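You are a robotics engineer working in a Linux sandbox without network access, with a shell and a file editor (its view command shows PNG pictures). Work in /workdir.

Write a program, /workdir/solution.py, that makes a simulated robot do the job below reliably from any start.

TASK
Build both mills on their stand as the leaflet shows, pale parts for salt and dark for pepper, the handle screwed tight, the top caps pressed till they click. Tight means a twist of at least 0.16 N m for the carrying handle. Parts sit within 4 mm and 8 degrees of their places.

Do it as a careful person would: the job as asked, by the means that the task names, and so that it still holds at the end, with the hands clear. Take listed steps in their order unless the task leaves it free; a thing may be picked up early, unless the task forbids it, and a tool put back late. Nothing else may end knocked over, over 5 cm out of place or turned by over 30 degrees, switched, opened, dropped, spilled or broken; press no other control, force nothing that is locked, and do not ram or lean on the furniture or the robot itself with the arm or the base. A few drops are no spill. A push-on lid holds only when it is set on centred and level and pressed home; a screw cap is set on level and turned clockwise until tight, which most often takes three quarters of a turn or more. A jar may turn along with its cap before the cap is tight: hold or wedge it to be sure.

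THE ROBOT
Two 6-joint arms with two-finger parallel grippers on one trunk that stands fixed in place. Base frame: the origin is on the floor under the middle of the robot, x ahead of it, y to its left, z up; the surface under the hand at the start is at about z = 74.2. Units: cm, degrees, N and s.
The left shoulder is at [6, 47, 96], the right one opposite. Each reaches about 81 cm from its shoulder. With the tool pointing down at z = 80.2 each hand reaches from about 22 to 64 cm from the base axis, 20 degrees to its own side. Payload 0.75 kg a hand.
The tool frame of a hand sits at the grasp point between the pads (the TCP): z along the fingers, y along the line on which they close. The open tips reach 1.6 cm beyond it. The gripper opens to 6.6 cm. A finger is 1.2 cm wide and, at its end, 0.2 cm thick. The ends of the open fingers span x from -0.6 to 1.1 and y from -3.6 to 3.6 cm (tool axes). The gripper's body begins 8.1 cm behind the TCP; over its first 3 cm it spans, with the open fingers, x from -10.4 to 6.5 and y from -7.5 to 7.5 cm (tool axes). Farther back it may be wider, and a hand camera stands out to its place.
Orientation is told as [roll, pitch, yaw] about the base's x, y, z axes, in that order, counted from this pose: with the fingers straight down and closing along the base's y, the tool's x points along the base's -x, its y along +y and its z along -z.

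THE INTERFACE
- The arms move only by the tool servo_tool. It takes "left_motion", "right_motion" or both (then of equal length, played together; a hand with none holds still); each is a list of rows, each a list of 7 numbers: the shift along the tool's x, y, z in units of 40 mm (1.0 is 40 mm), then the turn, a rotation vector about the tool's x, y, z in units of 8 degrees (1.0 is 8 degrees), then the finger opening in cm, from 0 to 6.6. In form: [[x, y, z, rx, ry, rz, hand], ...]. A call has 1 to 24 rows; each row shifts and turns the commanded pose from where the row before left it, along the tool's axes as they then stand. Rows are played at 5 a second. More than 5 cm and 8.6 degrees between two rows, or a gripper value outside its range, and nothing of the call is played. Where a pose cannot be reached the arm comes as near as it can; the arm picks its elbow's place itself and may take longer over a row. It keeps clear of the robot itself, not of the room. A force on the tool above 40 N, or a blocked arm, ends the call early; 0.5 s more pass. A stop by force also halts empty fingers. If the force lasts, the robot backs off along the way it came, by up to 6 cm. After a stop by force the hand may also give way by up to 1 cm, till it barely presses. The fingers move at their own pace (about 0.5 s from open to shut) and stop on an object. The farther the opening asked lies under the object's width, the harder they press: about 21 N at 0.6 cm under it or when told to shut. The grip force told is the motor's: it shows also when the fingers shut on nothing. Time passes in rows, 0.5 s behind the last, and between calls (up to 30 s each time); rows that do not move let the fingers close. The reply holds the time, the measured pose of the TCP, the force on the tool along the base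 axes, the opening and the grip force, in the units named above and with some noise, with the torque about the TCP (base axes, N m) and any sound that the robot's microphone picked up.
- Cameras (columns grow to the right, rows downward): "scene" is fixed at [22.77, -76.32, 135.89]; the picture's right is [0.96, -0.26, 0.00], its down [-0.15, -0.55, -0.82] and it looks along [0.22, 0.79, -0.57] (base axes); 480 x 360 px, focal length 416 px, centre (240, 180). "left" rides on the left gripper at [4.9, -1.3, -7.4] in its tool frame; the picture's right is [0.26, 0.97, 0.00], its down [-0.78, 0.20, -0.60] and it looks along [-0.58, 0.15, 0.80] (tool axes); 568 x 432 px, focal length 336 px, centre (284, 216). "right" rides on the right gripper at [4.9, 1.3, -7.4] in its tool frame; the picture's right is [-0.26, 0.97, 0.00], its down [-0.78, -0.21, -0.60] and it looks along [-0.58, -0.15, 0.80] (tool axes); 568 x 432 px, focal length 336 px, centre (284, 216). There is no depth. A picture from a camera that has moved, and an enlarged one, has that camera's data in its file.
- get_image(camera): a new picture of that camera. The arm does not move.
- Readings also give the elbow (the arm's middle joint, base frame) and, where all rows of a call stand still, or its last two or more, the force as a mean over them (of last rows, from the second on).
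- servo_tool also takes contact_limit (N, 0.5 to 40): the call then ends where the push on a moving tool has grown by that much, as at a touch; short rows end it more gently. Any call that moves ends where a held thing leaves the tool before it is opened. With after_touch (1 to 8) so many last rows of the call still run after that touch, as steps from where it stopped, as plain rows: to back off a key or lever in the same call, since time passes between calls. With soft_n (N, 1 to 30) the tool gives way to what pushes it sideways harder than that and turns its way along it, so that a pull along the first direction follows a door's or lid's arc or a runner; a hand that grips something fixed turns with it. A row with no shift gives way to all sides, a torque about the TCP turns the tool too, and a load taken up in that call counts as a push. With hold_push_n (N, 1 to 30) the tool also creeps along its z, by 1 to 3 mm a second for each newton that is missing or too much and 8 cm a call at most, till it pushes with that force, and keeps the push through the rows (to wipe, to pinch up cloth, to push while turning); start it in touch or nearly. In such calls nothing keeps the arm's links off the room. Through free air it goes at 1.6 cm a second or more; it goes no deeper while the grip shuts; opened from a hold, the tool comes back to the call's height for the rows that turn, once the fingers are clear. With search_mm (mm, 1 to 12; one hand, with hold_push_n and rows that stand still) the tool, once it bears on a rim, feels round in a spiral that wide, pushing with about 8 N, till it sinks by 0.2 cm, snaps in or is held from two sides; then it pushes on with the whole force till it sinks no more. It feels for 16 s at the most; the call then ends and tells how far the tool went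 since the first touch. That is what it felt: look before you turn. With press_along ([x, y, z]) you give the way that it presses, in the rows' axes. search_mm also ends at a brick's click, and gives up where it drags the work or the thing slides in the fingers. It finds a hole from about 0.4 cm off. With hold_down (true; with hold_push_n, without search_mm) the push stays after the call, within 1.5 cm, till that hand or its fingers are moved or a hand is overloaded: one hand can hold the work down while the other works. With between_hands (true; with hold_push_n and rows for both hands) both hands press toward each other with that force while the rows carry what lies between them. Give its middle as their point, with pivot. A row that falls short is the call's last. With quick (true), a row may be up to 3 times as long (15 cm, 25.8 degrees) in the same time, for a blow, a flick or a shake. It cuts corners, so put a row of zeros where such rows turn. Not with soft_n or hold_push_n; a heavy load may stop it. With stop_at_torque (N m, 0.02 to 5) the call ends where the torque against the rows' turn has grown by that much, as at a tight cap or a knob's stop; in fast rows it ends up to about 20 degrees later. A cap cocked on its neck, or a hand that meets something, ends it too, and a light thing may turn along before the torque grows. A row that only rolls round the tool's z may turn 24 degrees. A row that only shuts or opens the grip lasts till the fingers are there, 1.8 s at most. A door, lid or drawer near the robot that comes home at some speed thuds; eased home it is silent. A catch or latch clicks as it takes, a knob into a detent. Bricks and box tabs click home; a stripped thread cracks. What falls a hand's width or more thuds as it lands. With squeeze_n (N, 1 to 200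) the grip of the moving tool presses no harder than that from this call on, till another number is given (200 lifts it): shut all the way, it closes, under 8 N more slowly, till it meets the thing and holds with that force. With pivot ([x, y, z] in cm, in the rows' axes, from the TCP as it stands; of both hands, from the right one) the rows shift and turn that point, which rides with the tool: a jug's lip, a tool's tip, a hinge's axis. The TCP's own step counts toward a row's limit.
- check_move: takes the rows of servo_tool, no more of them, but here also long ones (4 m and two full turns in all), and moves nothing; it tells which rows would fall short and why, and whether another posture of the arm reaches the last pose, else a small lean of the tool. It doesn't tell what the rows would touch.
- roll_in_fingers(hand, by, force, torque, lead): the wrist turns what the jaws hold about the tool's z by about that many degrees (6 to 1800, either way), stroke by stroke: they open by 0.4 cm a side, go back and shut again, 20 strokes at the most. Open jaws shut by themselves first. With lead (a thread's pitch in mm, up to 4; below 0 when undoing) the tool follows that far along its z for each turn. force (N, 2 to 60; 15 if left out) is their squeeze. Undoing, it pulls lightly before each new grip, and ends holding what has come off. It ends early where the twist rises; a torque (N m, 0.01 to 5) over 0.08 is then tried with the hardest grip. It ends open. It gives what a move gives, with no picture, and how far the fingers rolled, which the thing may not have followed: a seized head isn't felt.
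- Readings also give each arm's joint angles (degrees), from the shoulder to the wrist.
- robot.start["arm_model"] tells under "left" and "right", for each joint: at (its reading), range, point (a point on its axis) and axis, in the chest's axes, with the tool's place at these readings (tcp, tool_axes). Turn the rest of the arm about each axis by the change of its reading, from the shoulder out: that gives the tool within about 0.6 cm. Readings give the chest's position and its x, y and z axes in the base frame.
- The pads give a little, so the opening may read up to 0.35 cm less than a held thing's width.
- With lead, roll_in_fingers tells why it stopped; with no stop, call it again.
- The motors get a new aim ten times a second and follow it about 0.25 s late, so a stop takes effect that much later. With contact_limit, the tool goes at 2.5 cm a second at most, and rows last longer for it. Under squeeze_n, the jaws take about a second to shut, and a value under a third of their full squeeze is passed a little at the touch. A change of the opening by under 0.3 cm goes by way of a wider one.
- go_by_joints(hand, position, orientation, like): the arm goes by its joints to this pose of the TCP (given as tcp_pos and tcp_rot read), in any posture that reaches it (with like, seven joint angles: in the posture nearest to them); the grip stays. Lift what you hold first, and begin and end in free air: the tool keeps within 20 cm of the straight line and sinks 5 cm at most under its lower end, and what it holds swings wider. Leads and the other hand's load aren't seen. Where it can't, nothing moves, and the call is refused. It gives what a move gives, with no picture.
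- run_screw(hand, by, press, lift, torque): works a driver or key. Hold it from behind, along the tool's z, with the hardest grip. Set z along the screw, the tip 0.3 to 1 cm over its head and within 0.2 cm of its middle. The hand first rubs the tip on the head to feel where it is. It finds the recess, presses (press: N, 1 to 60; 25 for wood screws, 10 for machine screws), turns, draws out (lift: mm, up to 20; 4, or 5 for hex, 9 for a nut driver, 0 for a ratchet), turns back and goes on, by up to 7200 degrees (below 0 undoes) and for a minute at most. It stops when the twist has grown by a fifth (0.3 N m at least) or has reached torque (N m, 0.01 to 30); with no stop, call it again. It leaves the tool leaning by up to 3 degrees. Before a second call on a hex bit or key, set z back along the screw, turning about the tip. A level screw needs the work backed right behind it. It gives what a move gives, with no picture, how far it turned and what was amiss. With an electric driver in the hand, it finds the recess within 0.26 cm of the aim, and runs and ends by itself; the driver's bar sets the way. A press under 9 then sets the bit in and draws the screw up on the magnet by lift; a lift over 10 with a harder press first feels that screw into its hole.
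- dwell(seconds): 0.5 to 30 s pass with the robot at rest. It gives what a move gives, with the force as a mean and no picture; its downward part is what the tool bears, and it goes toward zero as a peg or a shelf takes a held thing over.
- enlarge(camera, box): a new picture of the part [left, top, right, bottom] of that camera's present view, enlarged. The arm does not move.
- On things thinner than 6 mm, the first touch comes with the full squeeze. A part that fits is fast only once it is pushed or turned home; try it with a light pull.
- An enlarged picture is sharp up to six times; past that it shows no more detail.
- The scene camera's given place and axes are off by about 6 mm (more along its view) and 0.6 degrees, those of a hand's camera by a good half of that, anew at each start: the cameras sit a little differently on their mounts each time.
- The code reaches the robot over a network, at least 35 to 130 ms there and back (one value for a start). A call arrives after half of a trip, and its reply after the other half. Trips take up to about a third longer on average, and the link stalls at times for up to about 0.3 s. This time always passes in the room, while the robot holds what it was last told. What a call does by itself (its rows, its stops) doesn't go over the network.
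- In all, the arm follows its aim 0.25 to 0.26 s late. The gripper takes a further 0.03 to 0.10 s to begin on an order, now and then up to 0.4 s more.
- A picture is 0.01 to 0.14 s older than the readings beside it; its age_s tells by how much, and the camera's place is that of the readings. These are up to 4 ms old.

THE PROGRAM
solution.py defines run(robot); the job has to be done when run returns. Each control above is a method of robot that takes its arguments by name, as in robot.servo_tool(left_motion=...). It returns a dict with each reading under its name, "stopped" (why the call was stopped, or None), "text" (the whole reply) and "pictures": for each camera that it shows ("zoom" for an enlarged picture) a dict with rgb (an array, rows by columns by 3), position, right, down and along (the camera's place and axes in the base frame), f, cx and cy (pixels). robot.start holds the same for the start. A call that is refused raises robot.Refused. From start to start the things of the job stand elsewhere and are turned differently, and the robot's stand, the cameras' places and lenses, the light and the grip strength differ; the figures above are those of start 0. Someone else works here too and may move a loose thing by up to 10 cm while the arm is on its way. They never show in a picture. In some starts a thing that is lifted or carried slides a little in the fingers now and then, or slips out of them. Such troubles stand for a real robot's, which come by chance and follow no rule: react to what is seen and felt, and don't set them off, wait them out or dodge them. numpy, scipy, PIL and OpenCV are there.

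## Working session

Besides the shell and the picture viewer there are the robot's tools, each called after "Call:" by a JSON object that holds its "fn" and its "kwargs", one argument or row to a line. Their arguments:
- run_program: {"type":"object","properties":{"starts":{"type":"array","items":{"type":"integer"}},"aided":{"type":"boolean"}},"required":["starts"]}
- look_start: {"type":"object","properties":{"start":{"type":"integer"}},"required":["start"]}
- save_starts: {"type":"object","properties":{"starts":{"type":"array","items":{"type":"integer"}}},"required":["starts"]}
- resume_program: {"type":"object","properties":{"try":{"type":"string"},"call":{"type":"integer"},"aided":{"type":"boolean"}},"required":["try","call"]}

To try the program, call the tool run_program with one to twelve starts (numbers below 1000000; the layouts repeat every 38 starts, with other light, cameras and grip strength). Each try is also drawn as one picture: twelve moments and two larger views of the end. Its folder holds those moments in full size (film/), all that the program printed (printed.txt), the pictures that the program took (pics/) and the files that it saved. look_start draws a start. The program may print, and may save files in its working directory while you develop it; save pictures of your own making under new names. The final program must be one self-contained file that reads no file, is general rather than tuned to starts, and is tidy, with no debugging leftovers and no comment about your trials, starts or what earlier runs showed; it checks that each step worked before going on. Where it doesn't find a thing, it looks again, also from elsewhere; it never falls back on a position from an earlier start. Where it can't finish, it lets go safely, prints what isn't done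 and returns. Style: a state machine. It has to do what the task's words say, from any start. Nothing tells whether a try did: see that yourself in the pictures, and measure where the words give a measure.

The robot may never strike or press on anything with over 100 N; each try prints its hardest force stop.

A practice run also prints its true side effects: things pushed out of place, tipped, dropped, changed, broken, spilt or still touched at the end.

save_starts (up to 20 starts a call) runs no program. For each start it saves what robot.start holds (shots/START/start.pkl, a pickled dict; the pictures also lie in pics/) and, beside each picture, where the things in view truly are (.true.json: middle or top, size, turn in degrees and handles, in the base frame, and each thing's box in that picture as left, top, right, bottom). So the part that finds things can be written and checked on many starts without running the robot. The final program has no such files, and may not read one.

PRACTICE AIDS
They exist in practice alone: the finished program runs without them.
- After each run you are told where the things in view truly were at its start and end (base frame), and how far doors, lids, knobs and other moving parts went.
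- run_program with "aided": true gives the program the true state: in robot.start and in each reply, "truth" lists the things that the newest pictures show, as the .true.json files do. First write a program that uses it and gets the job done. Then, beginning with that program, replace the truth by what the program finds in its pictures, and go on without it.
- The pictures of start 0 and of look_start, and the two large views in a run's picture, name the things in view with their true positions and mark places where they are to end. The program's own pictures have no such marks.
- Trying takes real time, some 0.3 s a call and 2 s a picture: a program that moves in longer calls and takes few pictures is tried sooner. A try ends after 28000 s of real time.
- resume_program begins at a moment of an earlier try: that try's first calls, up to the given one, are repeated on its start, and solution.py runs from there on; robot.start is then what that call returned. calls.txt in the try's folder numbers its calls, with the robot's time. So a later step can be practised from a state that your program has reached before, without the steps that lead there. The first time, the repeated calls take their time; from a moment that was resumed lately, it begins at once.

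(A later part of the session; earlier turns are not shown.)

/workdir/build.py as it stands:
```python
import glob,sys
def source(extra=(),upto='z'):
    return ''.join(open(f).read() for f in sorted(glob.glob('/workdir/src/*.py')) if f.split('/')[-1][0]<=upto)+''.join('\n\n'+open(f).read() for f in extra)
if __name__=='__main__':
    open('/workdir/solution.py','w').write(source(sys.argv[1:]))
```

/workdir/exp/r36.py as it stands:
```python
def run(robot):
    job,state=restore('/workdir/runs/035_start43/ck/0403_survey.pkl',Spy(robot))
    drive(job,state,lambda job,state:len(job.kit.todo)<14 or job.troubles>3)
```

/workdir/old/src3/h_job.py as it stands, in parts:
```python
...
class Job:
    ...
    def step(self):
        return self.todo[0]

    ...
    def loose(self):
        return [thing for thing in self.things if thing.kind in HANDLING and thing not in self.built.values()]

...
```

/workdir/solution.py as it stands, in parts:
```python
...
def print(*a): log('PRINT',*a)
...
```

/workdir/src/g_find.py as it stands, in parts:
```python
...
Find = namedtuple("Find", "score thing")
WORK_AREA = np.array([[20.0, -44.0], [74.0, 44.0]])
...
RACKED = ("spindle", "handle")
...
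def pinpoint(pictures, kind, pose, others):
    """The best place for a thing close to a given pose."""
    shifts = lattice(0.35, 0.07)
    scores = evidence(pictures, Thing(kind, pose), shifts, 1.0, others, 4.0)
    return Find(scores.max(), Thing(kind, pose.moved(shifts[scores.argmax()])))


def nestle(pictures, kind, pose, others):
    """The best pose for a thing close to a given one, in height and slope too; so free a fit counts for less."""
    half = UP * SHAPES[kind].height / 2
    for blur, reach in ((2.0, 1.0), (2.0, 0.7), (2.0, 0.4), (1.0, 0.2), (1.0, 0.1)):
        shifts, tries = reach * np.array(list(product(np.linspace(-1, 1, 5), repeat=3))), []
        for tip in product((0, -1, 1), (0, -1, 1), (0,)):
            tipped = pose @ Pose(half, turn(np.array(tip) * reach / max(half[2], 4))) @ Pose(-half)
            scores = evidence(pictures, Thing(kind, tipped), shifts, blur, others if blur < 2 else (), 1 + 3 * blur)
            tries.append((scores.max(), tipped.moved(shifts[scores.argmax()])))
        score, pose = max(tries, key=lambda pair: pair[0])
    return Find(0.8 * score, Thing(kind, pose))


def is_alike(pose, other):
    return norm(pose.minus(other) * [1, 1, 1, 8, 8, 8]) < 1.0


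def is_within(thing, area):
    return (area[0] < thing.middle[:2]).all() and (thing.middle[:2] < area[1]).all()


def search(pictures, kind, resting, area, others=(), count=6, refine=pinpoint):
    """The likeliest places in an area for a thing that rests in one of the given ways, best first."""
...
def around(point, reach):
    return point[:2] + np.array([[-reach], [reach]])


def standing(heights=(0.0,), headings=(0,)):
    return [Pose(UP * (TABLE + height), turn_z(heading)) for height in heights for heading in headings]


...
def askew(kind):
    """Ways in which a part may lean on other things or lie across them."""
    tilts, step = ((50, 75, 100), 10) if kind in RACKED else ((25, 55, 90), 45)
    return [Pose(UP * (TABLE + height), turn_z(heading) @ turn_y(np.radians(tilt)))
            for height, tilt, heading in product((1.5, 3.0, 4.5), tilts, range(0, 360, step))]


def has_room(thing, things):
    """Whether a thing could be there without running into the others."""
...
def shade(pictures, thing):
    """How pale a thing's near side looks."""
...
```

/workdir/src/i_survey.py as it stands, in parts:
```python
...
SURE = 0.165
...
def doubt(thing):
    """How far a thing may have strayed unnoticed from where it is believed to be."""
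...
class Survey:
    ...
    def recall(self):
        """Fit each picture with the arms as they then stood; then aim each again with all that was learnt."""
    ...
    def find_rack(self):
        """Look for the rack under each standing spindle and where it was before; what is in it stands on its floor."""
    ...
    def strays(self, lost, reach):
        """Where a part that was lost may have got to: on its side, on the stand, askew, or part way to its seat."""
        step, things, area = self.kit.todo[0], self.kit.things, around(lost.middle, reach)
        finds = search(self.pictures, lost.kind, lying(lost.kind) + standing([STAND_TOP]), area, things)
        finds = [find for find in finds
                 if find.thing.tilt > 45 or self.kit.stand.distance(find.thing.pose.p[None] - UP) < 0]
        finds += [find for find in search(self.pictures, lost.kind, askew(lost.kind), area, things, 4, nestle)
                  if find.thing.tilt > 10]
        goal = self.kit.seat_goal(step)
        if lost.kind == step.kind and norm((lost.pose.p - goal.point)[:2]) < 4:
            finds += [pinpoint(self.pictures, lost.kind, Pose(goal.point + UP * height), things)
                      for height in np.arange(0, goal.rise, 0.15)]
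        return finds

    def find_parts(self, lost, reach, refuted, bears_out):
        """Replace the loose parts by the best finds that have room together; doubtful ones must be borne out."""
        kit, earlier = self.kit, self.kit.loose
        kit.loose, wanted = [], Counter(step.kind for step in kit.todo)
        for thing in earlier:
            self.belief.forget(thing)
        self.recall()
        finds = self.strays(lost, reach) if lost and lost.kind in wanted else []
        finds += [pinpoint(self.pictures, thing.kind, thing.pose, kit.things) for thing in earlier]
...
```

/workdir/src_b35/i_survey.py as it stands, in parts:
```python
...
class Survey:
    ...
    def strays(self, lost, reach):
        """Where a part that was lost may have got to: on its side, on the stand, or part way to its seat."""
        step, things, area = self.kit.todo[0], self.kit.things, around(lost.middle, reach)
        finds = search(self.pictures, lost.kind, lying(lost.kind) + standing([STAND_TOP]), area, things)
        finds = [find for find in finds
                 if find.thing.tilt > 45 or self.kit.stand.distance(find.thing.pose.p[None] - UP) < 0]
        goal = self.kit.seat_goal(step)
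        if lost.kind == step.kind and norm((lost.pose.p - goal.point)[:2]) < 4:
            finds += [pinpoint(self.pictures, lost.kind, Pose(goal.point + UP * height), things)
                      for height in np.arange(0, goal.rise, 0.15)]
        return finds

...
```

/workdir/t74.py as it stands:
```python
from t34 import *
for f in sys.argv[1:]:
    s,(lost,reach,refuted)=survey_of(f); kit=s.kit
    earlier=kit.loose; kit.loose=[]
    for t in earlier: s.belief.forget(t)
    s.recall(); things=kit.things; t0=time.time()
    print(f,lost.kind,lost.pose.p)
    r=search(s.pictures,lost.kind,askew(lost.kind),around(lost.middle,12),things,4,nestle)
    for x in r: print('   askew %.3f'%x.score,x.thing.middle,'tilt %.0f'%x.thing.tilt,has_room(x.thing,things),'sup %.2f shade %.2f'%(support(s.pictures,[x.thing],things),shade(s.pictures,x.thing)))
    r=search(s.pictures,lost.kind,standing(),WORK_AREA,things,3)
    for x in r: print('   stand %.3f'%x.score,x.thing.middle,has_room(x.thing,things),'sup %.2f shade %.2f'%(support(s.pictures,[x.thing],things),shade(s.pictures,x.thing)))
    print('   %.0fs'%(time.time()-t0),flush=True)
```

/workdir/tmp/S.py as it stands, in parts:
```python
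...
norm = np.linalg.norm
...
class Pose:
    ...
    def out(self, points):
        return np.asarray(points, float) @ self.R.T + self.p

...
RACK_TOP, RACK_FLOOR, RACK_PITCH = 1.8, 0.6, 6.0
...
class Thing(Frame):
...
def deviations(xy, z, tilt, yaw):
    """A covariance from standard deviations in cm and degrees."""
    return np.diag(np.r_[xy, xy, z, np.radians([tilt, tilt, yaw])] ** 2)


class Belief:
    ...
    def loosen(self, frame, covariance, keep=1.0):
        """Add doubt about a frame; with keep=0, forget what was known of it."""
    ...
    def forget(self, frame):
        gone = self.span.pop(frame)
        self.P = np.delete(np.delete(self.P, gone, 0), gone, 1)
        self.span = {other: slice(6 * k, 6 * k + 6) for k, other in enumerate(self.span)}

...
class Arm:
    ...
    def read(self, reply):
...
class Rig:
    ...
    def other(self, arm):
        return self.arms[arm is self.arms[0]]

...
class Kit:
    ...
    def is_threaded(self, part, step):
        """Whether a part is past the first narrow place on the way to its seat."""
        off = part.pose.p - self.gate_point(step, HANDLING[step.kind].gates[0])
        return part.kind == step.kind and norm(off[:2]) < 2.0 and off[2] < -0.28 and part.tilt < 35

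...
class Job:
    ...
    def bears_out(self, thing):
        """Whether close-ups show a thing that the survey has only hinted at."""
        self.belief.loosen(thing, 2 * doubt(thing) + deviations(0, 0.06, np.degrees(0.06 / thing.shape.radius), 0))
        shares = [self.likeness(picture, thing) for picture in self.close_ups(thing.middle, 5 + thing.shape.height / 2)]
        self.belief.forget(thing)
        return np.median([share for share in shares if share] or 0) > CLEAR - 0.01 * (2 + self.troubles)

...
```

```bash
cd /workdir && python3 - <<'EOF'
def sub(path, old, new):
    s=open(path).read(); assert s.count(old)==1,(path,old,s.count(old)); open(path,'w').write(s.replace(old,new))
sub('src/g_find.py','''in height and slope too; so free a fit counts for less."""''','''in height and slope too."""''')
sub('src/g_find.py','Find(0.8 * score, Thing(kind, pose))','Find(score, Thing(kind, pose))')
sub('src/g_find.py','((50, 75, 100), 10)','((30, 50, 68, 83, 98), 8)')
sub('src/i_survey.py','''on its side, on the stand, askew, or part way''','''on its side, on the stand, or part way''')
sub('src/i_survey.py','''        finds += [find for find in search(self.pictures, lost.kind, askew(lost.kind), area, things, 4, nestle)
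                  if find.thing.tilt > 10]
''','')
s=open('src/i_survey.py').read()
i=s.index('    def find_parts(')
s=s[:i]+'''    def adopt(self, finds, wanted, sure, refuted, bears_out):
        """Take the best finds that have room together as loose parts; doubtful ones must be borne out."""
        def trust(find):
            alike = [thing for thing in refuted if thing.kind == find.thing.kind]
            return find.score / 2 ** sum(norm(thing.middle - find.thing.middle) < 1.5 for thing in alike)

        kit, rejected = self.kit, []
        for find in sorted(finds, key=trust, reverse=True):
            thing = find.thing
            others = [other for other in rejected if other.kind == thing.kind]
            if not wanted[thing.kind] or len(others) > 8 or any(is_alike(thing.pose, other.pose) for other in others):
                continue
            neighbours = kit.loose if kit.is_threaded(thing, kit.todo[0]) else kit.things
            if is_within(thing, WORK_AREA) and has_room(thing, neighbours):
                if (trust(find) > sure and thing.tilt < 45 and thing.kind != "spindle") or bears_out(thing):
                    wanted[thing.kind] -= 1
                    kit.loose.append(thing)
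                else:
                    rejected.append(thing)

    def find_parts(self, lost, reach, refuted, bears_out):
        """Find the loose parts anew; one that was lost and rests in no plain way is looked for askew."""
        kit, earlier = self.kit, self.kit.loose
        kit.loose, wanted = [], Counter(step.kind for step in kit.todo)
        for thing in earlier:
            self.belief.forget(thing)
        self.recall()
        finds = self.strays(lost, reach) if lost and wanted[lost.kind] else []
        finds += [pinpoint(self.pictures, thing.kind, thing.pose, kit.things) for thing in earlier]
        for kind in wanted:
            heights = (0.0, RACK_FLOOR) if kind in RACKED else (0.0,)
            finds += search(self.pictures, kind, standing(heights), WORK_AREA, kit.things)
        self.adopt(finds, wanted, SURE, refuted, bears_out)
        if lost and wanted[lost.kind]:
            finds = search(self.pictures, lost.kind, askew(lost.kind), around(lost.middle, 12), kit.things, 12, nestle)
            self.adopt([find for find in finds if find.score > 0.8 * SURE], wanted, np.inf, refuted, bears_out)
        self.find_rack()
        for thing in kit.loose:
            threaded = kit.is_threaded(thing, kit.todo[0])
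            self.belief.loosen(thing, 2 * doubt(thing) + deviations(0, 0.2, 5.0, 0) * threaded)
        self.recall()
        for thing in kit.loose:
            thing.shade = shade(self.pictures, thing)
'''
open('src/i_survey.py','w').write(s)
EOF
sed -i 's/things,4,nestle/things,12,nestle/' t74.py; python3 -c "import dev"; (timeout 500 python3 t74.py runs/035_start43/ck/0443_surveypics.pkl > tmp/a.txt 2>&1 &) ; sleep 3; timeout 500 python3 t74.py runs/033_start27/ck/0494_surveypics.pkl; sleep 5; cat tmp/a.txt
```

```text
runs/033_start27/ck/0494_surveypics.pkl spindle [49.47 -7.19 76.13]
   askew 0.236 [49.52 -6.59 78.08] tilt 88 True sup 0.74 shade 4.19
   askew 0.236 [49.52 -6.59 78.08] tilt 88 True sup 0.74 shade 4.19
   askew 0.138 [43.84 -2.68 75.35] tilt 95 False sup 0.47 shade 4.47
   askew 0.136 [43.83 -1.25 75.2 ] tilt 89 False sup 0.41 shade 4.48
   askew 0.126 [48.83 -8.53 78.1 ] tilt 92 True sup 0.52 shade 4.16
   askew 0.125 [48.78 -8.61 78.13] tilt 91 True sup 0.53 shade 4.17
   askew 0.122 [48.68 -8.86 78.18] tilt 91 True sup 0.52 shade 4.20
   askew 0.095 [43.48  4.75 75.7 ] tilt 99 False sup 0.41 shade 4.39
   askew 0.091 [43.78 -1.55 75.4 ] tilt 86 False sup 0.37 shade 4.49
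   askew 0.090 [43.73 -2.4  75.55] tilt 95 False sup 0.42 shade 4.48
   askew 0.072 [58.62 -2.16 76.3 ] tilt 105 True sup 0.37 shade 4.74
   askew 0.056 [58.93  2.15 76.1 ] tilt 101 True sup 0.34 shade 4.80
   stand 0.255 [49.14  7.98 80.95] False sup 0.73 shade 5.13
   stand 0.041 [ 69.96 -11.91  80.95] True sup 0.35 shade 5.40
   stand 0.038 [ 69.61 -21.64  80.95] True sup 0.35 shade 4.94
   162s
runs/035_start43/ck/0443_surveypics.pkl spindle [49.55  3.8  80.02]
   askew 0.337 [51.76  9.27 78.38] tilt 85 True sup 0.81 shade 5.49
   askew 0.337 [51.8   9.3  78.35] tilt 85 True sup 0.81 shade 5.48
   askew 0.336 [51.79  9.27 78.33] tilt 85 True sup 0.82 shade 5.48
   askew 0.335 [51.82  9.34 78.35] tilt 84 True sup 0.80 shade 5.48
   askew 0.335 [51.76  9.27 78.38] tilt 85 True sup 0.81 shade 5.49
   askew 0.334 [51.76  9.27 78.38] tilt 85 True sup 0.81 shade 5.49
   askew 0.334 [51.76  9.27 78.38] tilt 85 True sup 0.81 shade 5.49
   askew 0.334 [51.79  9.32 78.38] tilt 84 True sup 0.80 shade 5.49
   askew 0.334 [51.8   9.3  78.35] tilt 84 True sup 0.82 shade 5.48
   askew 0.331 [51.81  9.32 78.33] tilt 85 True sup 0.80 shade 5.48
   askew 0.198 [52.18 10.16 78.43] tilt 95 True sup 0.55 shade 5.46
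   askew 0.075 [43.94 -1.28 75.9 ] tilt 98 False sup 0.39 shade 4.48
   stand 0.171 [60.48 -3.86 80.95] True sup 0.56 shade 3.95
   stand 0.051 [39.91 24.32 80.95] True sup 0.34 shade 4.96
   stand 0.042 [73.28  0.4  80.95] True sup 0.29 shade 5.30
   156s
```

```bash
cd /workdir && python3 build.py exp/debug.py exp/r36.py
```

```text
(no output)
```

Call:
{"fn": "resume_program", "kwargs": {
  "try": "035_start43",
  "call": 403,
  "aided": true
}}

```text
start 43: the program ran to its end; ended at 965 s after 179 calls; force stops 0; side effects: none; picture: runs/036_start43/film.png
truly, at the start (base frame, cm): mill stand middle [48.9, -3.8, 76.1], turned -90.0 degrees; mill foot middle [31.5, 2.7, 75.0], turned 93.0 degrees; salt spindle middle [58.7, 1.3, 81.5], turned -72.0 degrees; mill spring middle [32.0, -15.2, 75.1], turned 30.0 degrees; grinding ring middle [35.0, 13.3, 75.6], turned -103.0 degrees; mill barrel middle [60.8, 10.9, 77.6], turned 133.0 degrees; guide collar middle [42.1, 14.1, 75.0], turned -80.0 degrees; salt head middle [51.5, 17.6, 75.7], turned -131.0 degrees; mill foot middle [39.3, 4.7, 75.0], turned -87.0 degrees; pepper spindle middle [60.6, -4.4, 81.5], turned -72.0 degrees; mill spring middle [38.5, -13.9, 75.1], turned -104.0 degrees; grinding ring middle [29.8, -22.5, 75.6], turned 15.0 degrees; mill barrel middle [61.1, -20.4, 77.6], turned -68.0 degrees; guide collar middle [35.5, -6.3, 75.0], turned 58.0 degrees; pepper head middle [37.0, -23.6, 75.7], turned 4.0 degrees; carrying handle middle [50.3, -22.9, 82.4], turned -39.0 degrees
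truly, at the end (base frame, cm): mill stand middle [48.9, -3.7, 76.1], turned -90.0 degrees; mill foot middle [49.6, -11.0, 76.7], turned 48.0 degrees; salt spindle middle [49.6, 3.7, 83.0], turned -111.0 degrees; mill spring middle [32.0, -15.2, 75.1], turned 30.0 degrees; grinding ring middle [35.0, 13.3, 75.6], turned -103.0 degrees; mill barrel middle [60.8, 10.9, 77.6], turned 133.0 degrees; guide collar middle [42.1, 14.1, 75.0], turned -80.0 degrees; salt head middle [51.5, 17.6, 75.7], turned -131.0 degrees; mill foot middle [49.6, 3.7, 76.7], turned -79.0 degrees; pepper spindle middle [60.6, -4.4, 81.5], turned -72.0 degrees; mill spring middle [38.5, -13.9, 75.1], turned -104.0 degrees; grinding ring middle [29.8, -22.5, 75.6], turned 15.0 degrees; mill barrel middle [61.1, -20.4, 77.6], turned -68.0 degrees; guide collar middle [35.5, -6.3, 75.0], turned 58.0 degrees; pepper head middle [37.0, -23.6, 75.7], turned 4.0 degrees; carrying handle middle [49.7, -3.8, 84.8], turned -23.0 degrees
```

```bash
cd /workdir && grep -v "play" runs/036_start43/out.txt | cut -c1-230 | tail -40; ls runs/036_start43/ov | tail -14 | tr '\n' ' '
```

```text
403 survey ('spindle', 'salt') t=614 real=0 cpu=1
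   BEARS 443 spindle [60.44 -3.94 74.55] tilt 0 [0.78 0.6  0.59 0.6  0.74 0.71 0.74] True
   BEARS 458 spindle [39.91 24.32 74.15] tilt 0 [0.4  0.26 0.16 0.14 0.28 0.3  0.25] False
   BEARS 473 spindle [73.26  0.4  74.15] tilt 0 [0.24 0.25 0.17 0.23] False
   BEARS 482 spindle [70.66 10.75 74.15] tilt 0 [0.19 0.28 0.21 0.39 0.21] False
   BEARS 493 spindle [49.8   4.08 76.22] tilt 0 [0.44 0.27 0.27 0.23 0.29 0.25 0.34] False
   BEARS 508 spindle [49.66  4.15 77.72] tilt 0 [0.31 0.29 0.23 0.21 0.26 0.22 0.28] False
   BEARS 523 spindle [49.87  3.9  80.02] tilt 1 [0.33 0.14 0.16 0.13 0.17 0.25 0.3 ] False
   BEARS 538 spindle [49.08  3.07 77.65] tilt 84 [0.86 0.75 0.71 0.7  0.7  0.84 0.83] True
   FOUND 443 stand(48.8,-3.3,-0.0) 0.77/0.0 rack(60.5,-3.9,-0.0) 0.78/0.0 handle(49.6,-3.3,2.4) 0.74/4.3 foot(49.5,4.0,1.7) 0.55/4.7 foot(49.5,-10.7,1.6) 0.59/4.7 head(37.0,-23.4,0.1) 0.85/4.3 collar(41.9,14.5,-0.0) 0.73/4.9 colla
553 choose ('spindle', 'salt') t=899 real=554 cpu=230
   plan left spindle [49.06  3.07 77.66] lean 70 heading -2  [('ring', ('ring', 'pepper'))]
553 approach ('spindle', 'salt') t=899 real=559 cpu=235
   see 555 x1 0.86 l spindle:0.96(55) moved [ 0.06  0.07 -0.  ] tilt 84.5 true [52.0, 8.9, 78.3] tilt 85 err [-0.16  0.44  0.01]
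   see 557 x1 0.86 l spindle:0.95(59) moved [ 0.02  0.04 -0.  ] tilt 84.8 true [52.0, 8.9, 78.3] tilt 85 err [-0.13  0.48 -0.03]
557 grasp ('spindle', 'salt') t=932 real=591 cpu=236
   settle 559 +0 [0.   0.01 0.06] -> [0.   0.01 0.06] [0.03 0.05 0.16] True
561 carry ('spindle', 'salt') t=938 real=600 cpu=236
563 align ('spindle', 'salt') t=945 real=612 cpu=236
   see 567 x2 0.52 lr spindle:0.77(20)/0.50(150) foot:0.00(0)/0.63(329) moved [ 0.13  0.2  -0.08] tilt 2.2 true [49.8, 3.8, 85.1] tilt 1 err [-0.19  0.37  0.04]
   settle 568 +4 [0.11 0.42 0.76] -> [ 0.02  0.09 -0.1 ] [0.07 0.01 0.32] True
572 thread ('spindle', 'salt') t=956 real=633 cpu=237
573 lower ('spindle', 'salt') t=958 real=636 cpu=237
573 centre ('spindle', 'salt') t=958 real=636 cpu=237
   settle 574 +3 [ 0.21 -0.15  0.  ] -> [0.03 0.08 0.01] [ 0.03 -0.07  0.87] True
577 release ('spindle', 'salt') t=961 real=643 cpu=237
580 inspect ('spindle', 'salt') t=965 real=647 cpu=237
   see 582 x1 0.72 lr spindle:0.76(57)/0.78(133) moved [-0.06 -0.12 -0.25] tilt 0.1 true [49.6, 3.7, 83.0] tilt 0 err [-0.17  0.34 -0.09]
END 582 13 12:31:15
0443_s12.jpg 0443_s13.jpg 0443_s14.jpg 0443_s15.jpg 0443_s16.jpg 0443_s17.jpg 0443_s18.jpg 0443_s19.jpg 0555_0.jpg 0557_0.jpg 0567_0.jpg 0567_1.jpg 0582_0.jpg 0582_1.jpg 
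```

```bash
cd /workdir && cat build.py && python3 build.py && head -22 solution.py && awk 'length>120' solution.py | wc -l && python3 -m pyflakes solution.py 2>&1 | head; grep -n "open(\|truth\|pickle\|import " solution.py; python3 -c "import solution; print('ok')"; wc -l solution.py; cp solution.py final_v1.py
```

```text
import glob,sys
def source(extra=(),upto='z'):
    return ''.join(open(f).read() for f in sorted(glob.glob('/workdir/src/*.py')) if f.split('/')[-1][0]<=upto)+''.join('\n\n'+open(f).read() for f in extra)
if __name__=='__main__':
    open('/workdir/solution.py','w').write(source(sys.argv[1:]))
from collections import Counter, namedtuple
from copy import copy
from itertools import chain, product

import cv2
import numpy as np
from scipy.spatial.distance import cdist
from scipy.spatial.transform import Rotation

UP = np.array([0.0, 0.0, 1.0])
TABLE = 74.15

norm = np.linalg.norm


class Trouble(Exception):
    """A step did not go as it should."""


def unit(v):
    return v / np.maximum(norm(v, axis=-1, keepdims=True), 1e-9)

0
python3.13: No module named pyflakes
1:from collections import Counter, namedtuple
2:from copy import copy
3:from itertools import chain, product
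5:import cv2
6:import numpy as np
7:from scipy.spatial.distance import cdist
8:from scipy.spatial.transform import Rotation
ok
2173 solution.py
```

```bash
cd /workdir && python3 - <<'EOF'
p='src/a_base.py'; s=open(p).read()
s='''"""Builds a salt mill and a pepper mill on their stand, in the leaflet's order.

The outlines of known shapes are fitted to the pictures of all three cameras, together with the errors of the arms and
the cameras. Each part is taken, centred by sight over each narrow place on the way to its seat, and checked there.
After any trouble the table is looked over again. The state machine is the class Job, at the end of the file.
"""

'''+s
open(p,'w').write(s)
EOF
python3 build.py && python3 -c "import solution; print('ok')" && awk 'length>120' solution.py | wc -l && cp solution.py final_v1.py
```

```text
ok
0
```

Call:
{"fn": "run_program", "kwargs": {
  "starts": [48,49,51,54,55,57,58,60,61,62],
  "aided": false
}}

```text
start 48: the program ran to its end; ended at 1277 s after 930 calls; force stops 0; side effects: none; picture: runs/037_start48/film.png
truly, at the start (base frame, cm): mill stand middle [46.8, -4.5, 76.1], turned -88.0 degrees; mill foot middle [30.2, 1.3, 75.0], turned 179.0 degrees; salt spindle middle [56.6, 0.2, 81.5], turned -91.0 degrees; mill spring middle [27.2, -10.3, 75.1], turned 8.0 degrees; grinding ring middle [28.3, 11.6, 75.6], turned -14.0 degrees; mill barrel middle [53.7, 18.7, 77.6], turned 175.0 degrees; guide collar middle [37.1, 12.0, 75.0], turned 147.0 degrees; salt head middle [47.8, 11.3, 75.7], turned -91.0 degrees; mill foot middle [36.3, -7.2, 75.0], turned 4.0 degrees; pepper spindle middle [56.4, -5.8, 81.5], turned -91.0 degrees; mill spring middle [35.0, -27.9, 75.1], turned 9.0 degrees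; grinding ring middle [30.4, -19.4, 75.6], turned -94.0 degrees; mill barrel middle [55.2, -22.9, 77.6], turned -127.0 degrees; guide collar middle [37.9, -21.2, 75.0], turned -112.0 degrees; pepper head middle [47.1, -22.2, 75.7], turned -92.0 degrees; carrying handle middle [56.3, -11.8, 83.0], turned -91.0 degrees
truly, at the end (base frame, cm): mill stand middle [47.0, -4.5, 76.1], turned -87.0 degrees; mill foot middle [47.4, 2.9, 76.7], turned -105.0 degrees; salt spindle middle [47.3, 2.9, 83.0], turned -84.0 degrees; mill spring middle [47.4, 2.9, 79.4], turned 59.0 degrees; grinding ring middle [47.3, 2.9, 77.6], turned 78.0 degrees; mill barrel middle [47.3, 2.9, 81.1], turned 148.0 degrees; guide collar middle [47.3, 2.9, 84.8], turned 140.0 degrees; salt head middle [47.3, 2.9, 87.2], turned -87.0 degrees; mill foot middle [48.1, -11.8, 76.7], turned 10.0 degrees; pepper spindle middle [48.1, -11.8, 83.0], turned -135.0 degrees; mill spring middle [48.1, -11.7, 79.4], turned 40.0 degrees; grinding ring middle [48.1, -11.7, 77.6], turned -172.0 degrees; mill barrel middle [48.1, -11.7, 81.1], turned -103.0 degrees; guide collar middle [48.0, -11.8, 84.8], turned -101.0 degrees; pepper head middle [48.0, -11.9, 87.2], turned -83.0 degrees; carrying handle middle [47.7, -4.4, 84.8], turned -73.0 degrees
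Both mills are built, the handle is tight and the caps are home.

start 49: the program ran to its end; ended at 1981 s after 1328 calls; force stops 0; side effects: none; picture: runs/037_start49/film.png
truly, at the start (base frame, cm): mill stand middle [47.1, -4.7, 76.1], turned -86.0 degrees; mill foot middle [35.6, -1.7, 75.0], turned 136.0 degrees; salt spindle middle [59.4, 3.9, 81.5], turned -101.0 degrees; mill spring middle [29.1, -6.0, 75.1], turned 115.0 degrees; grinding ring middle [33.1, 6.8, 75.6], turned -78.0 degrees; mill barrel middle [61.0, 13.6, 77.6], turned -28.0 degrees; guide collar middle [42.6, 16.1, 75.0], turned -103.0 degrees; salt head middle [50.8, 19.4, 75.6], turned -157.0 degrees; mill foot middle [35.2, -9.9, 75.0], turned 95.0 degrees; pepper spindle middle [58.2, -2.0, 81.5], turned -101.0 degrees; mill spring middle [29.5, -16.3, 75.1], turned 34.0 degrees; grinding ring middle [33.2, -23.5, 75.6], turned -51.0 degrees; mill barrel middle [60.7, -18.4, 77.6], turned 52.0 degrees; guide collar middle [44.0, -21.1, 75.0], turned -88.0 degrees; pepper head middle [51.6, -21.0, 75.7], turned -105.0 degrees; carrying handle middle [57.0, -7.9, 83.0], turned -101.0 degrees
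truly, at the end (base frame, cm): mill stand middle [47.2, -4.6, 76.1], turned -86.0 degrees; mill foot middle [47.4, 2.8, 76.7], turned 149.0 degrees; grinding ring middle [47.3, 2.7, 77.6], turned -9.0 degrees; mill barrel middle [47.3, 2.8, 81.1], turned -26.0 degrees; guide collar middle [47.3, 2.8, 84.8], turned -105.0 degrees; salt head middle [47.3, 2.8, 87.2], turned 159.0 degrees; mill foot middle [48.4, -11.9, 76.7], turned 109.0 degrees; pepper spindle middle [48.4, -11.9, 83.0], turned 167.0 degrees; mill spring middle [48.5, -12.1, 79.4], turned 3.0 degrees; grinding ring middle [48.4, -12.0, 77.6], turned -119.0 degrees; mill barrel middle [48.4, -12.0, 81.1], turned 27.0 degrees; guide collar middle [48.4, -11.9, 84.8], turned -60.0 degrees; pepper head middle [48.5, -11.9, 87.2], turned -126.0 degrees; carrying handle middle [47.9, -4.6, 84.8], turned -89.0 degrees; top cap middle [47.4, 2.8, 89.8], turned -124.0 degrees; top cap middle [48.4, -11.9, 89.8], turned -77.0 degrees
Trouble in 'grasp': stopped in row 5 (left hand): the held thing left the tool; the commanded pose is now the measured one
Trouble in 'carry': stopped in row 9 (left hand): the held thing left the tool; the commanded pose is now the measured one
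Trouble in 'carry': stopped in row 8 (right hand): the held thing left the tool; the commanded pose is now the measured one
Trouble in 'approach': the spring is not seen where it should be
Trouble in 'carry': stopped in row 8 (left hand): the held thing left the tool; the commanded pose is now the measured one
No click was heard, but the salt cap lies flush after a hard press.
Both mills are built, the handle is tight and the caps are home.

start 51: the program ran to its end; ended at 1397 s after 961 calls; force stops 0; side effects: none; picture: runs/037_start51/film.png
truly, at the start (base frame, cm): mill stand middle [48.4, -4.1, 76.1], turned -86.0 degrees; mill foot middle [31.8, 2.4, 75.0], turned -160.0 degrees; salt spindle middle [61.3, 2.7, 81.5], turned -94.0 degrees; mill spring middle [38.3, -1.8, 75.1], turned 115.0 degrees; grinding ring middle [31.7, 16.7, 75.6], turned 118.0 degrees; mill barrel middle [62.9, 13.6, 77.6], turned -163.0 degrees; guide collar middle [40.9, 12.7, 75.0], turned -88.0 degrees; salt head middle [50.4, 16.7, 75.7], turned 73.0 degrees; mill foot middle [37.1, -12.1, 75.0], turned -89.0 degrees; pepper spindle middle [60.9, -3.2, 81.5], turned -94.0 degrees; mill spring middle [41.0, -28.2, 75.1], turned -113.0 degrees; grinding ring middle [35.4, -25.2, 75.6], turned -71.0 degrees; mill barrel middle [59.3, -22.8, 77.6], turned -83.0 degrees; guide collar middle [43.3, -21.9, 75.0], turned 110.0 degrees; pepper head middle [51.6, -25.6, 75.7], turned -90.0 degrees; carrying handle middle [60.3, -16.0, 82.4], turned 141.0 degrees
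truly, at the end (base frame, cm): mill stand middle [48.4, -4.1, 76.1], turned -86.0 degrees; mill foot middle [48.7, 3.3, 76.7], turned -125.0 degrees; grinding ring middle [48.7, 3.4, 77.6], turned 30.0 degrees; mill barrel middle [48.7, 3.4, 81.1], turned -170.0 degrees; guide collar middle [48.7, 3.4, 84.8], turned -90.0 degrees; salt head middle [48.6, 3.3, 87.2], turned 32.0 degrees; mill foot middle [49.6, -11.4, 76.7], turned -79.0 degrees; pepper spindle middle [49.6, -11.5, 83.0], turned -163.0 degrees; mill spring middle [49.7, -11.5, 79.4], turned -50.0 degrees; grinding ring middle [49.6, -11.4, 77.6], turned -146.0 degrees; mill barrel middle [49.5, -11.5, 81.1], turned -68.0 degrees; guide collar middle [49.6, -11.4, 84.8], turned 131.0 degrees; pepper head middle [49.6, -11.4, 87.2], turned -65.0 degrees; carrying handle middle [49.2, -4.1, 84.8], turned 154.0 degrees; top cap middle [48.7, 3.3, 89.8], turned 150.0 degrees; top cap middle [49.6, -11.5, 89.8], turned -70.0 degrees
Trouble in 'approach': the ring is not seen where it should be
Both mills are built, the handle is tight and the caps are home.

start 54: the program ran to its end; ended at 1896 s after 1288 calls; force stops 0; side effects: none; picture: runs/037_start54/film.png
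truly, at the start (base frame, cm): mill stand middle [48.5, 6.3, 76.1], turned -91.0 degrees; mill foot middle [38.5, 11.0, 75.0], turned -15.0 degrees; salt spindle middle [58.2, 8.2, 81.5], turned -85.0 degrees; mill spring middle [34.9, 17.6, 75.1], turned -152.0 degrees; grinding ring middle [32.4, 26.3, 75.6], turned 136.0 degrees; mill barrel middle [51.1, 30.7, 77.5], turned -162.0 degrees; guide collar middle [42.0, 23.5, 75.0], turned -101.0 degrees; salt head middle [54.7, 22.6, 75.7], turned -93.0 degrees; mill foot middle [37.5, 2.5, 75.0], turned 95.0 degrees; pepper spindle middle [58.7, 2.2, 81.5], turned -85.0 degrees; mill spring middle [29.8, 6.0, 75.1], turned -149.0 degrees; grinding ring middle [31.0, -7.7, 75.6], turned -144.0 degrees; mill barrel middle [60.3, -14.4, 77.6], turned -86.0 degrees; guide collar middle [43.5, -13.8, 75.0], turned -83.0 degrees; pepper head middle [51.5, -13.1, 75.7], turned -83.0 degrees; carrying handle middle [59.3, -3.8, 83.0], turned -85.0 degrees
truly, at the end (base frame, cm): mill stand middle [49.2, 6.3, 76.1], turned -87.0 degrees; mill foot middle [49.6, 13.6, 76.7], turned 37.0 degrees; salt spindle middle [49.6, 13.6, 83.0], turned -55.0 degrees; mill spring middle [49.7, 13.7, 79.4], turned -104.0 degrees; grinding ring middle [49.6, 13.6, 77.6], turned 147.0 degrees; mill barrel middle [49.5, 13.5, 81.1], turned 131.0 degrees; guide collar middle [49.6, 13.6, 84.8], turned -117.0 degrees; salt head middle [49.5, 13.7, 87.2], turned -73.0 degrees; mill foot middle [50.3, -1.0, 76.7], turned 74.0 degrees; pepper spindle middle [50.4, -1.0, 83.0], turned -121.0 degrees; mill spring middle [50.4, -0.9, 79.4], turned 172.0 degrees; grinding ring middle [50.4, -1.0, 77.6], turned 174.0 degrees; mill barrel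 middle [50.4, -1.1, 81.1], turned -52.0 degrees; guide collar middle [50.4, -1.0, 84.8], turned -37.0 degrees; pepper head middle [50.3, -1.0, 87.2], turned -53.0 degrees; carrying handle middle [50.0, 6.3, 84.8], turned -58.0 degrees
Trouble in 'grasp': the cap slipped out
Trouble in 'recover': stopped in row 1 (right hand): the held thing left the tool; the commanded pose is now the measured one
Trouble in 'thread': the cap does not go on
Trouble in 'press': a move is out of the right arm's reach
Trouble in 'press': a move is out of the right arm's reach
Both mills are built, the handle is tight and the caps are home.

start 55: the program ran to its end; ended at 1662 s after 1119 calls; force stops 0; side effects: none; picture: runs/037_start55/film.png
truly, at the start (base frame, cm): mill stand middle [50.3, 0.6, 76.1], turned -93.0 degrees; mill foot middle [39.8, 1.3, 75.0], turned -116.0 degrees; salt spindle middle [62.3, 6.9, 81.5], turned -84.0 degrees; mill spring middle [31.3, 23.3, 75.0], turned 10.0 degrees; grinding ring middle [60.7, 23.3, 75.5], turned -171.0 degrees; mill barrel middle [61.6, 15.8, 77.6], turned 163.0 degrees; guide collar middle [37.1, 20.5, 75.0], turned -12.0 degrees; salt head middle [50.4, 20.4, 75.7], turned -133.0 degrees; mill foot middle [31.4, 2.8, 75.0], turned 21.0 degrees; pepper spindle middle [62.9, 0.9, 81.5], turned -84.0 degrees; mill spring middle [38.7, -10.3, 75.1], turned -133.0 degrees; grinding ring middle [31.7, -8.4, 75.6], turned -80.0 degrees; mill barrel middle [61.5, -13.3, 77.6], turned -61.0 degrees; guide collar middle [42.5, -16.8, 75.0], turned 17.0 degrees; pepper head middle [51.5, -17.2, 75.7], turned -113.0 degrees; carrying handle middle [63.6, -5.1, 83.0], turned -84.0 degrees
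truly, at the end (base frame, cm): mill stand middle [50.7, 0.5, 76.1], turned -91.0 degrees; mill foot middle [51.3, -6.8, 76.7], turned -112.0 degrees; salt spindle middle [51.5, 7.8, 83.0], turned -74.0 degrees; mill spring middle [51.6, 7.8, 79.4], turned 27.0 degrees; grinding ring middle [51.5, 7.8, 77.6], turned 164.0 degrees; mill barrel middle [51.5, 7.9, 81.1], turned 131.0 degrees; guide collar middle [51.5, 7.9, 84.8], turned -23.0 degrees; salt head middle [51.5, 7.8, 87.2], turned -143.0 degrees; mill foot middle [51.5, 7.8, 76.7], turned 71.0 degrees; pepper spindle middle [51.2, -6.8, 83.0], turned -160.0 degrees; mill spring middle [51.3, -6.9, 79.4], turned 173.0 degrees; grinding ring middle [51.2, -6.8, 77.6], turned -165.0 degrees; mill barrel middle [51.2, -6.9, 81.1], turned -81.0 degrees; guide collar middle [51.2, -6.8, 84.8], turned 9.0 degrees; pepper head middle [51.1, -6.8, 87.2], turned -125.0 degrees; carrying handle middle [51.4, 0.5, 84.8], turned -72.0 degrees
Trouble in 'approach': the foot is not seen where it should be
Trouble in 'carry': stopped in row 2 (right hand): the held thing left the tool; the commanded pose is now the measured one
Both mills are built, the handle is tight and the caps are home.

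start 57: the program ran to its end; ended at 1612 s after 1121 calls; force stops 0; side effects: none; picture: runs/037_start57/film.png
truly, at the start (base frame, cm): mill stand middle [48.3, -5.9, 76.1], turned -86.0 degrees; mill foot middle [37.2, -0.3, 75.0], turned -120.0 degrees; salt spindle middle [62.3, 0.8, 81.5], turned -88.0 degrees; mill spring middle [39.3, 19.8, 75.0], turned 41.0 degrees; grinding ring middle [33.8, 18.4, 75.5], turned -99.0 degrees; mill barrel middle [51.0, 20.3, 77.5], turned 122.0 degrees; guide collar middle [42.5, 11.0, 75.0], turned -73.0 degrees; salt head middle [50.3, 11.6, 75.7], turned -94.0 degrees; mill foot middle [33.7, -9.9, 75.0], turned -142.0 degrees; pepper spindle middle [62.5, -5.2, 81.5], turned -88.0 degrees; mill spring middle [32.7, 6.7, 75.1], turned 110.0 degrees; grinding ring middle [38.5, -18.6, 75.6], turned 84.0 degrees; mill barrel middle [60.2, -24.6, 77.6], turned 12.0 degrees; guide collar middle [41.1, -25.9, 75.0], turned 178.0 degrees; pepper head middle [49.8, -23.8, 75.7], turned -61.0 degrees; carrying handle middle [59.1, 9.0, 82.4], turned -26.0 degrees
truly, at the end (base frame, cm): mill stand middle [49.8, -5.8, 76.1], turned -94.0 degrees; mill foot middle [51.0, 1.5, 76.7], turned -68.0 degrees; salt spindle middle [51.0, 1.5, 83.0], turned -113.0 degrees; mill spring middle [51.1, 1.4, 79.4], turned -9.0 degrees; grinding ring middle [50.9, 1.5, 77.6], turned 176.0 degrees; mill barrel middle [51.0, 1.5, 81.1], turned 77.0 degrees; guide collar middle [51.0, 1.5, 84.8], turned -63.0 degrees; salt head middle [51.0, 1.5, 87.2], turned -90.0 degrees; mill foot middle [49.9, -13.2, 76.7], turned -146.0 degrees; pepper spindle middle [49.8, -13.2, 83.0], turned -154.0 degrees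; mill spring middle [49.9, -13.2, 79.4], turned 79.0 degrees; grinding ring middle [49.9, -13.3, 77.6], turned 152.0 degrees; mill barrel middle [49.9, -13.3, 81.1], turned 67.0 degrees; guide collar middle [49.9, -13.3, 84.8], turned -176.0 degrees; pepper head middle [49.9, -13.2, 87.2], turned -61.0 degrees; carrying handle middle [50.5, -5.8, 84.8], turned -29.0 degrees
Trouble in 'inspect': the handle is not home
Trouble in 'approach': the cap is not seen where it should be
Both mills are built, the handle is tight and the caps are home.

start 58: the program ran to its end; ended at 1574 s after 1114 calls; force stops 0; side effects: none; picture: runs/037_start58/film.png
truly, at the start (base frame, cm): mill stand middle [50.3, 9.6, 76.1], turned -96.0 degrees; mill foot middle [39.3, 9.3, 75.0], turned 102.0 degrees; salt spindle middle [61.0, 11.0, 81.5], turned -80.0 degrees; mill spring middle [37.2, 20.3, 75.1], turned 10.0 degrees; grinding ring middle [32.3, 36.7, 75.4], turned 90.0 degrees; mill barrel middle [62.4, 18.7, 77.6], turned -7.0 degrees; guide collar middle [42.2, 31.2, 75.0], turned -134.0 degrees; salt head middle [54.8, 26.7, 75.7], turned 81.0 degrees; mill foot middle [38.7, -0.1, 75.0], turned 175.0 degrees; pepper spindle middle [62.0, 5.1, 81.5], turned -80.0 degrees; mill spring middle [32.3, 22.5, 75.1], turned 165.0 degrees; grinding ring middle [42.1, -7.5, 75.6], turned -93.0 degrees; mill barrel middle [63.7, -8.8, 77.6], turned -141.0 degrees; guide collar middle [33.0, -9.5, 75.0], turned 83.0 degrees; pepper head middle [54.0, -6.3, 75.7], turned -93.0 degrees; carrying handle middle [63.0, -0.8, 83.0], turned -80.0 degrees
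truly, at the end (base frame, cm): mill stand middle [51.0, 9.5, 76.1], turned -92.0 degrees; mill foot middle [52.1, 16.8, 76.7], turned 119.0 degrees; grinding ring middle [52.1, 16.8, 77.6], turned -40.0 degrees; mill barrel middle [52.1, 16.9, 81.1], turned 6.0 degrees; guide collar middle [52.1, 16.9, 84.8], turned -164.0 degrees; salt head middle [52.1, 16.9, 87.2], turned 100.0 degrees; mill foot middle [51.5, 2.1, 76.7], turned 127.0 degrees; pepper spindle middle [51.4, 2.1, 83.0], turned -55.0 degrees; mill spring middle [51.5, 2.2, 79.4], turned 174.0 degrees; grinding ring middle [51.4, 2.0, 77.6], turned -74.0 degrees; mill barrel middle [51.4, 2.0, 81.1], turned -117.0 degrees; guide collar middle [51.4, 2.1, 84.8], turned 156.0 degrees; pepper head middle [51.4, 2.1, 87.2], turned -84.0 degrees; carrying handle middle [51.7, 9.5, 84.8], turned -84.0 degrees; top cap middle [51.4, 2.1, 89.8], turned 24.0 degrees; top cap middle [52.1, 16.8, 89.8], turned 43.0 degrees
Trouble in 'approach': the spring is not seen where it should be
Both mills are built, the handle is tight and the caps are home.

start 60: the program ran to its end; ended at 1770 s after 1352 calls; force stops 0; side effects: none; picture: runs/037_start60/film.png
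truly, at the start (base frame, cm): mill stand middle [51.3, 10.3, 76.1], turned -89.0 degrees; mill foot middle [34.3, 24.0, 75.0], turned -59.0 degrees; salt spindle middle [60.4, 21.3, 81.5], turned -89.0 degrees; mill spring middle [40.1, 14.1, 75.1], turned -20.0 degrees; grinding ring middle [32.5, 32.5, 75.5], turned 121.0 degrees; mill barrel middle [59.5, 32.1, 77.6], turned -135.0 degrees; guide collar middle [42.5, 27.5, 75.0], turned -84.0 degrees; salt head middle [49.9, 26.0, 75.7], turned -180.0 degrees; mill foot middle [41.1, 7.4, 75.0], turned 120.0 degrees; pepper spindle middle [60.5, 15.3, 81.5], turned -89.0 degrees; mill spring middle [32.9, 16.0, 75.1], turned -120.0 degrees; grinding ring middle [34.1, -1.7, 75.6], turned -91.0 degrees; mill barrel middle [61.6, -6.9, 77.6], turned -106.0 degrees; guide collar middle [43.3, -7.5, 75.0], turned -100.0 degrees; pepper head middle [52.7, -9.6, 75.7], turned -97.0 degrees; carrying handle middle [62.6, 0.9, 82.4], turned -23.0 degrees
truly, at the end (base frame, cm): mill stand middle [51.3, 10.2, 76.1], turned -90.0 degrees; mill foot middle [52.2, 17.6, 76.7], turned -93.0 degrees; salt spindle middle [52.2, 17.6, 83.0], turned -88.0 degrees; mill spring middle [52.2, 17.5, 79.4], turned 1.0 degrees; grinding ring middle [52.1, 17.6, 77.6], turned -165.0 degrees; mill barrel middle [52.1, 17.5, 81.1], turned -143.0 degrees; guide collar middle [52.1, 17.5, 84.8], turned -109.0 degrees; salt head middle [52.1, 17.6, 87.2], turned -177.0 degrees; mill foot middle [52.0, 2.9, 76.7], turned 83.0 degrees; pepper spindle middle [51.9, 2.9, 83.0], turned 5.0 degrees; mill spring middle [51.8, 2.9, 79.4], turned -141.0 degrees; grinding ring middle [52.0, 2.9, 77.6], turned -112.0 degrees; mill barrel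 middle [52.0, 2.9, 81.1], turned -85.0 degrees; guide collar middle [51.9, 2.8, 84.8], turned -70.0 degrees; pepper head middle [51.9, 2.8, 87.2], turned -48.0 degrees; carrying handle middle [52.1, 10.2, 84.8], turned -50.0 degrees
Trouble in 'approach': the foot is not seen where it should be
Both mills are built, the handle is tight and the caps are home.

start 61: the program ran to its end; ended at 1241 s after 884 calls; force stops 0; side effects: none; picture: runs/037_start61/film.png
truly, at the start (base frame, cm): mill stand middle [51.3, 9.1, 76.1], turned -91.0 degrees; mill foot middle [61.3, 21.8, 75.0], turned -7.0 degrees; salt spindle middle [63.4, 14.3, 81.5], turned -94.0 degrees; mill spring middle [50.8, 24.3, 75.1], turned 78.0 degrees; grinding ring middle [35.2, 33.2, 75.5], turned -91.0 degrees; mill barrel middle [61.4, 31.4, 77.6], turned 6.0 degrees; guide collar middle [40.9, 25.6, 75.0], turned -85.0 degrees; salt head middle [53.4, 33.9, 75.7], turned -77.0 degrees; mill foot middle [31.3, 19.9, 75.0], turned -12.0 degrees; pepper spindle middle [63.0, 8.4, 81.5], turned -94.0 degrees; mill spring middle [41.9, 8.5, 75.1], turned -93.0 degrees; grinding ring middle [31.5, -3.5, 75.6], turned -90.0 degrees; mill barrel middle [60.2, -8.7, 77.6], turned 136.0 degrees; guide collar middle [32.5, 4.3, 75.0], turned -90.0 degrees; pepper head middle [42.0, -9.3, 75.7], turned -118.0 degrees; carrying handle middle [62.6, 2.4, 83.0], turned -94.0 degrees
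truly, at the end (base frame, cm): mill stand middle [51.7, 9.0, 76.1], turned -93.0 degrees; mill foot middle [52.8, 16.3, 76.7], turned -38.0 degrees; grinding ring middle [52.9, 16.3, 77.6], turned 178.0 degrees; mill barrel middle [52.9, 16.4, 81.1], turned -52.0 degrees; guide collar middle [52.8, 16.4, 84.8], turned -107.0 degrees; salt head middle [52.8, 16.4, 87.2], turned -106.0 degrees; mill foot middle [52.0, 1.7, 76.7], turned -65.0 degrees; pepper spindle middle [51.9, 1.7, 83.0], turned -28.0 degrees; mill spring middle [51.9, 1.8, 79.4], turned -103.0 degrees; grinding ring middle [52.0, 1.6, 77.6], turned 177.0 degrees; mill barrel middle [52.0, 1.6, 81.1], turned 157.0 degrees; guide collar middle [52.0, 1.6, 84.8], turned -126.0 degrees; pepper head middle [51.9, 1.6, 87.2], turned -67.0 degrees; carrying handle middle [52.5, 9.0, 84.8], turned -96.0 degrees; top cap middle [51.9, 1.7, 89.8], turned 76.0 degrees; top cap middle [52.9, 16.3, 89.8], turned -71.0 degrees
Both mills are built, the handle is tight and the caps are home.

start 62: the program ran to its end; ended at 1310 s after 951 calls; force stops 0; side effects: none; picture: runs/037_start62/film.png
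truly, at the start (base frame, cm): mill stand middle [48.1, -5.6, 76.1], turned -94.0 degrees; mill foot middle [37.3, -1.4, 75.0], turned -169.0 degrees; salt spindle middle [62.6, 3.6, 81.5], turned -84.0 degrees; mill spring middle [29.5, -18.9, 75.1], turned -15.0 degrees; grinding ring middle [33.2, 8.9, 75.6], turned -170.0 degrees; mill barrel middle [60.4, 11.3, 77.6], turned -87.0 degrees; guide collar middle [40.8, 17.9, 74.9], turned -19.0 degrees; salt head middle [48.4, 14.3, 75.7], turned -90.0 degrees; mill foot middle [35.5, -10.9, 75.0], turned -61.0 degrees; pepper spindle middle [63.3, -2.4, 81.5], turned -84.0 degrees; mill spring middle [37.1, -22.0, 75.1], turned 28.0 degrees; grinding ring middle [31.6, -24.3, 75.6], turned -106.0 degrees; mill barrel middle [60.5, -18.9, 77.6], turned -68.0 degrees; guide collar middle [43.4, -23.3, 75.0], turned -95.0 degrees; pepper head middle [52.9, -23.0, 75.7], turned -90.0 degrees; carrying handle middle [56.8, -6.4, 82.4], turned -89.0 degrees
truly, at the end (base frame, cm): mill stand middle [48.3, -5.6, 76.1], turned -93.0 degrees; mill foot middle [49.4, 1.8, 76.7], turned -159.0 degrees; salt spindle middle [49.4, 1.9, 83.0], turned -109.0 degrees; mill spring middle [49.4, 1.9, 79.4], turned 4.0 degrees; grinding ring middle [49.5, 1.8, 77.6], turned -142.0 degrees; mill barrel middle [49.5, 1.8, 81.1], turned -99.0 degrees; guide collar middle [49.4, 1.9, 84.8], turned -65.0 degrees; salt head middle [49.4, 1.9, 87.2], turned -98.0 degrees; mill foot middle [48.7, -13.0, 76.7], turned -104.0 degrees; pepper spindle middle [48.7, -13.0, 83.0], turned -72.0 degrees; mill spring middle [48.8, -12.9, 79.4], turned 40.0 degrees; grinding ring middle [48.7, -13.0, 77.6], turned -109.0 degrees; mill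 barrel middle [48.7, -12.9, 81.1], turned -87.0 degrees; guide collar middle [48.7, -13.0, 84.8], turned -100.0 degrees; pepper head middle [48.6, -13.0, 87.2], turned -119.0 degrees; carrying handle middle [49.1, -5.6, 84.8], turned -81.0 degrees
Both mills are built, the handle is tight and the caps are home.
```

```bash
cd /workdir && cat > t75.py <<'EOF'
import numpy as np
E={
48:((47.0,-4.5,-87),[(47.4,2.9),(47.3,2.9)],[(48.1,-11.8),(48.1,-11.7),(48.0,-11.8),(48.0,-11.9)],(47.7,-4.4)),
49:((47.2,-4.6,-86),[(47.4,2.8),(47.3,2.7),(47.3,2.8)],[(48.4,-11.9),(48.5,-12.1),(48.4,-12.0),(48.5,-11.9)],(47.9,-4.6)),
51:((48.4,-4.1,-86),[(48.7,3.3),(48.7,3.4),(48.6,3.3)],[(49.6,-11.4),(49.6,-11.5),(49.7,-11.5),(49.5,-11.5)],(49.2,-4.1)),
54:((49.2,6.3,-87),[(49.6,13.6),(49.7,13.7),(49.5,13.5),(49.5,13.7)],[(50.3,-1.0),(50.4,-1.0),(50.4,-0.9),(50.4,-1.1)],(50.0,6.3)),
55:((50.7,0.5,-91),[(51.5,7.8),(51.6,7.8),(51.5,7.9)],[(51.3,-6.8),(51.2,-6.8),(51.3,-6.9),(51.2,-6.9),(51.1,-6.8)],(51.4,0.5)),
57:((49.8,-5.8,-94),[(51.0,1.5),(51.1,1.4),(50.9,1.5)],[(49.9,-13.2),(49.8,-13.2),(49.9,-13.3)],(50.5,-5.8)),
58:((51.0,9.5,-92),[(52.1,16.8),(52.1,16.9)],[(51.5,2.1),(51.4,2.1),(51.5,2.2),(51.4,2.0)],(51.7,9.5)),
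60:((51.3,10.2,-90),[(52.2,17.6),(52.2,17.5),(52.1,17.6),(52.1,17.5)],[(52.0,2.9),(51.9,2.9),(51.8,2.9),(51.9,2.8)],(52.1,10.2)),
61:((51.7,9.0,-93),[(52.8,16.3),(52.9,16.3),(52.9,16.4),(52.8,16.4)],[(52.0,1.7),(51.9,1.7),(51.9,1.8),(52.0,1.6),(51.9,1.6)],(52.5,9.0)),
62:((48.3,-5.6,-93),[(49.4,1.8),(49.4,1.9),(49.5,1.8)],[(48.7,-13.0),(48.8,-12.9),(48.7,-12.9),(48.6,-13.0)],(49.1,-5.6))}
for n,((x,y,a),s,p,h) in E.items():
    a=np.radians(a); R=np.array([[np.cos(a),-np.sin(a)],[np.sin(a),np.cos(a)]])
    f=lambda L,u:max(np.linalg.norm(np.array(q)-([x,y]+R@[u,0.75])) for q in L)
    print(n,'salt %.2f pepper %.2f handle %.2f'%(f(s,-7.4),f(p,7.4),f([h],0)))
EOF
python3 t75.py; python3 -c "
from PIL import Image
print(Image.open('runs/037_start54/film.png').size)"; ls runs/037_start54 runs/037_start54/film; ls runs/037_start54/pics | tail -6; tail -3 runs/037_start54/calls.txt
```

```text
48 salt 0.07 pepper 0.15 handle 0.08
49 salt 0.19 pepper 0.17 handle 0.07
51 salt 0.09 pepper 0.18 handle 0.07
54 salt 0.24 pepper 0.16 handle 0.06
55 salt 0.12 pepper 0.25 handle 0.05
57 salt 0.17 pepper 0.23 handle 0.07
58 salt 0.12 pepper 0.12 handle 0.06
60 salt 0.18 pepper 0.27 handle 0.05
61 salt 0.08 pepper 0.28 handle 0.06
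62 salt 0.15 pepper 0.19 handle 0.06
(1280, 1000)
runs/037_start54:
calls.txt
film
film.png
pics
printed.txt
solution.py

runs/037_start54/film:
00_0s.png
01_83s.png
02_123s.png
03_222s.png
04_306s.png
05_469s.png
06_643s.png
07_931s.png
08_1093s.png
09_1347s.png
10_1593s.png
11_1896s.png
992_zoom.json
992_zoom.png
998_left.json
998_left.png
999_zoom.json
999_zoom.png
1286 1891.5 s get_image
1287 1891.6 s enlarge
1288 1896.4 s servo_tool
```

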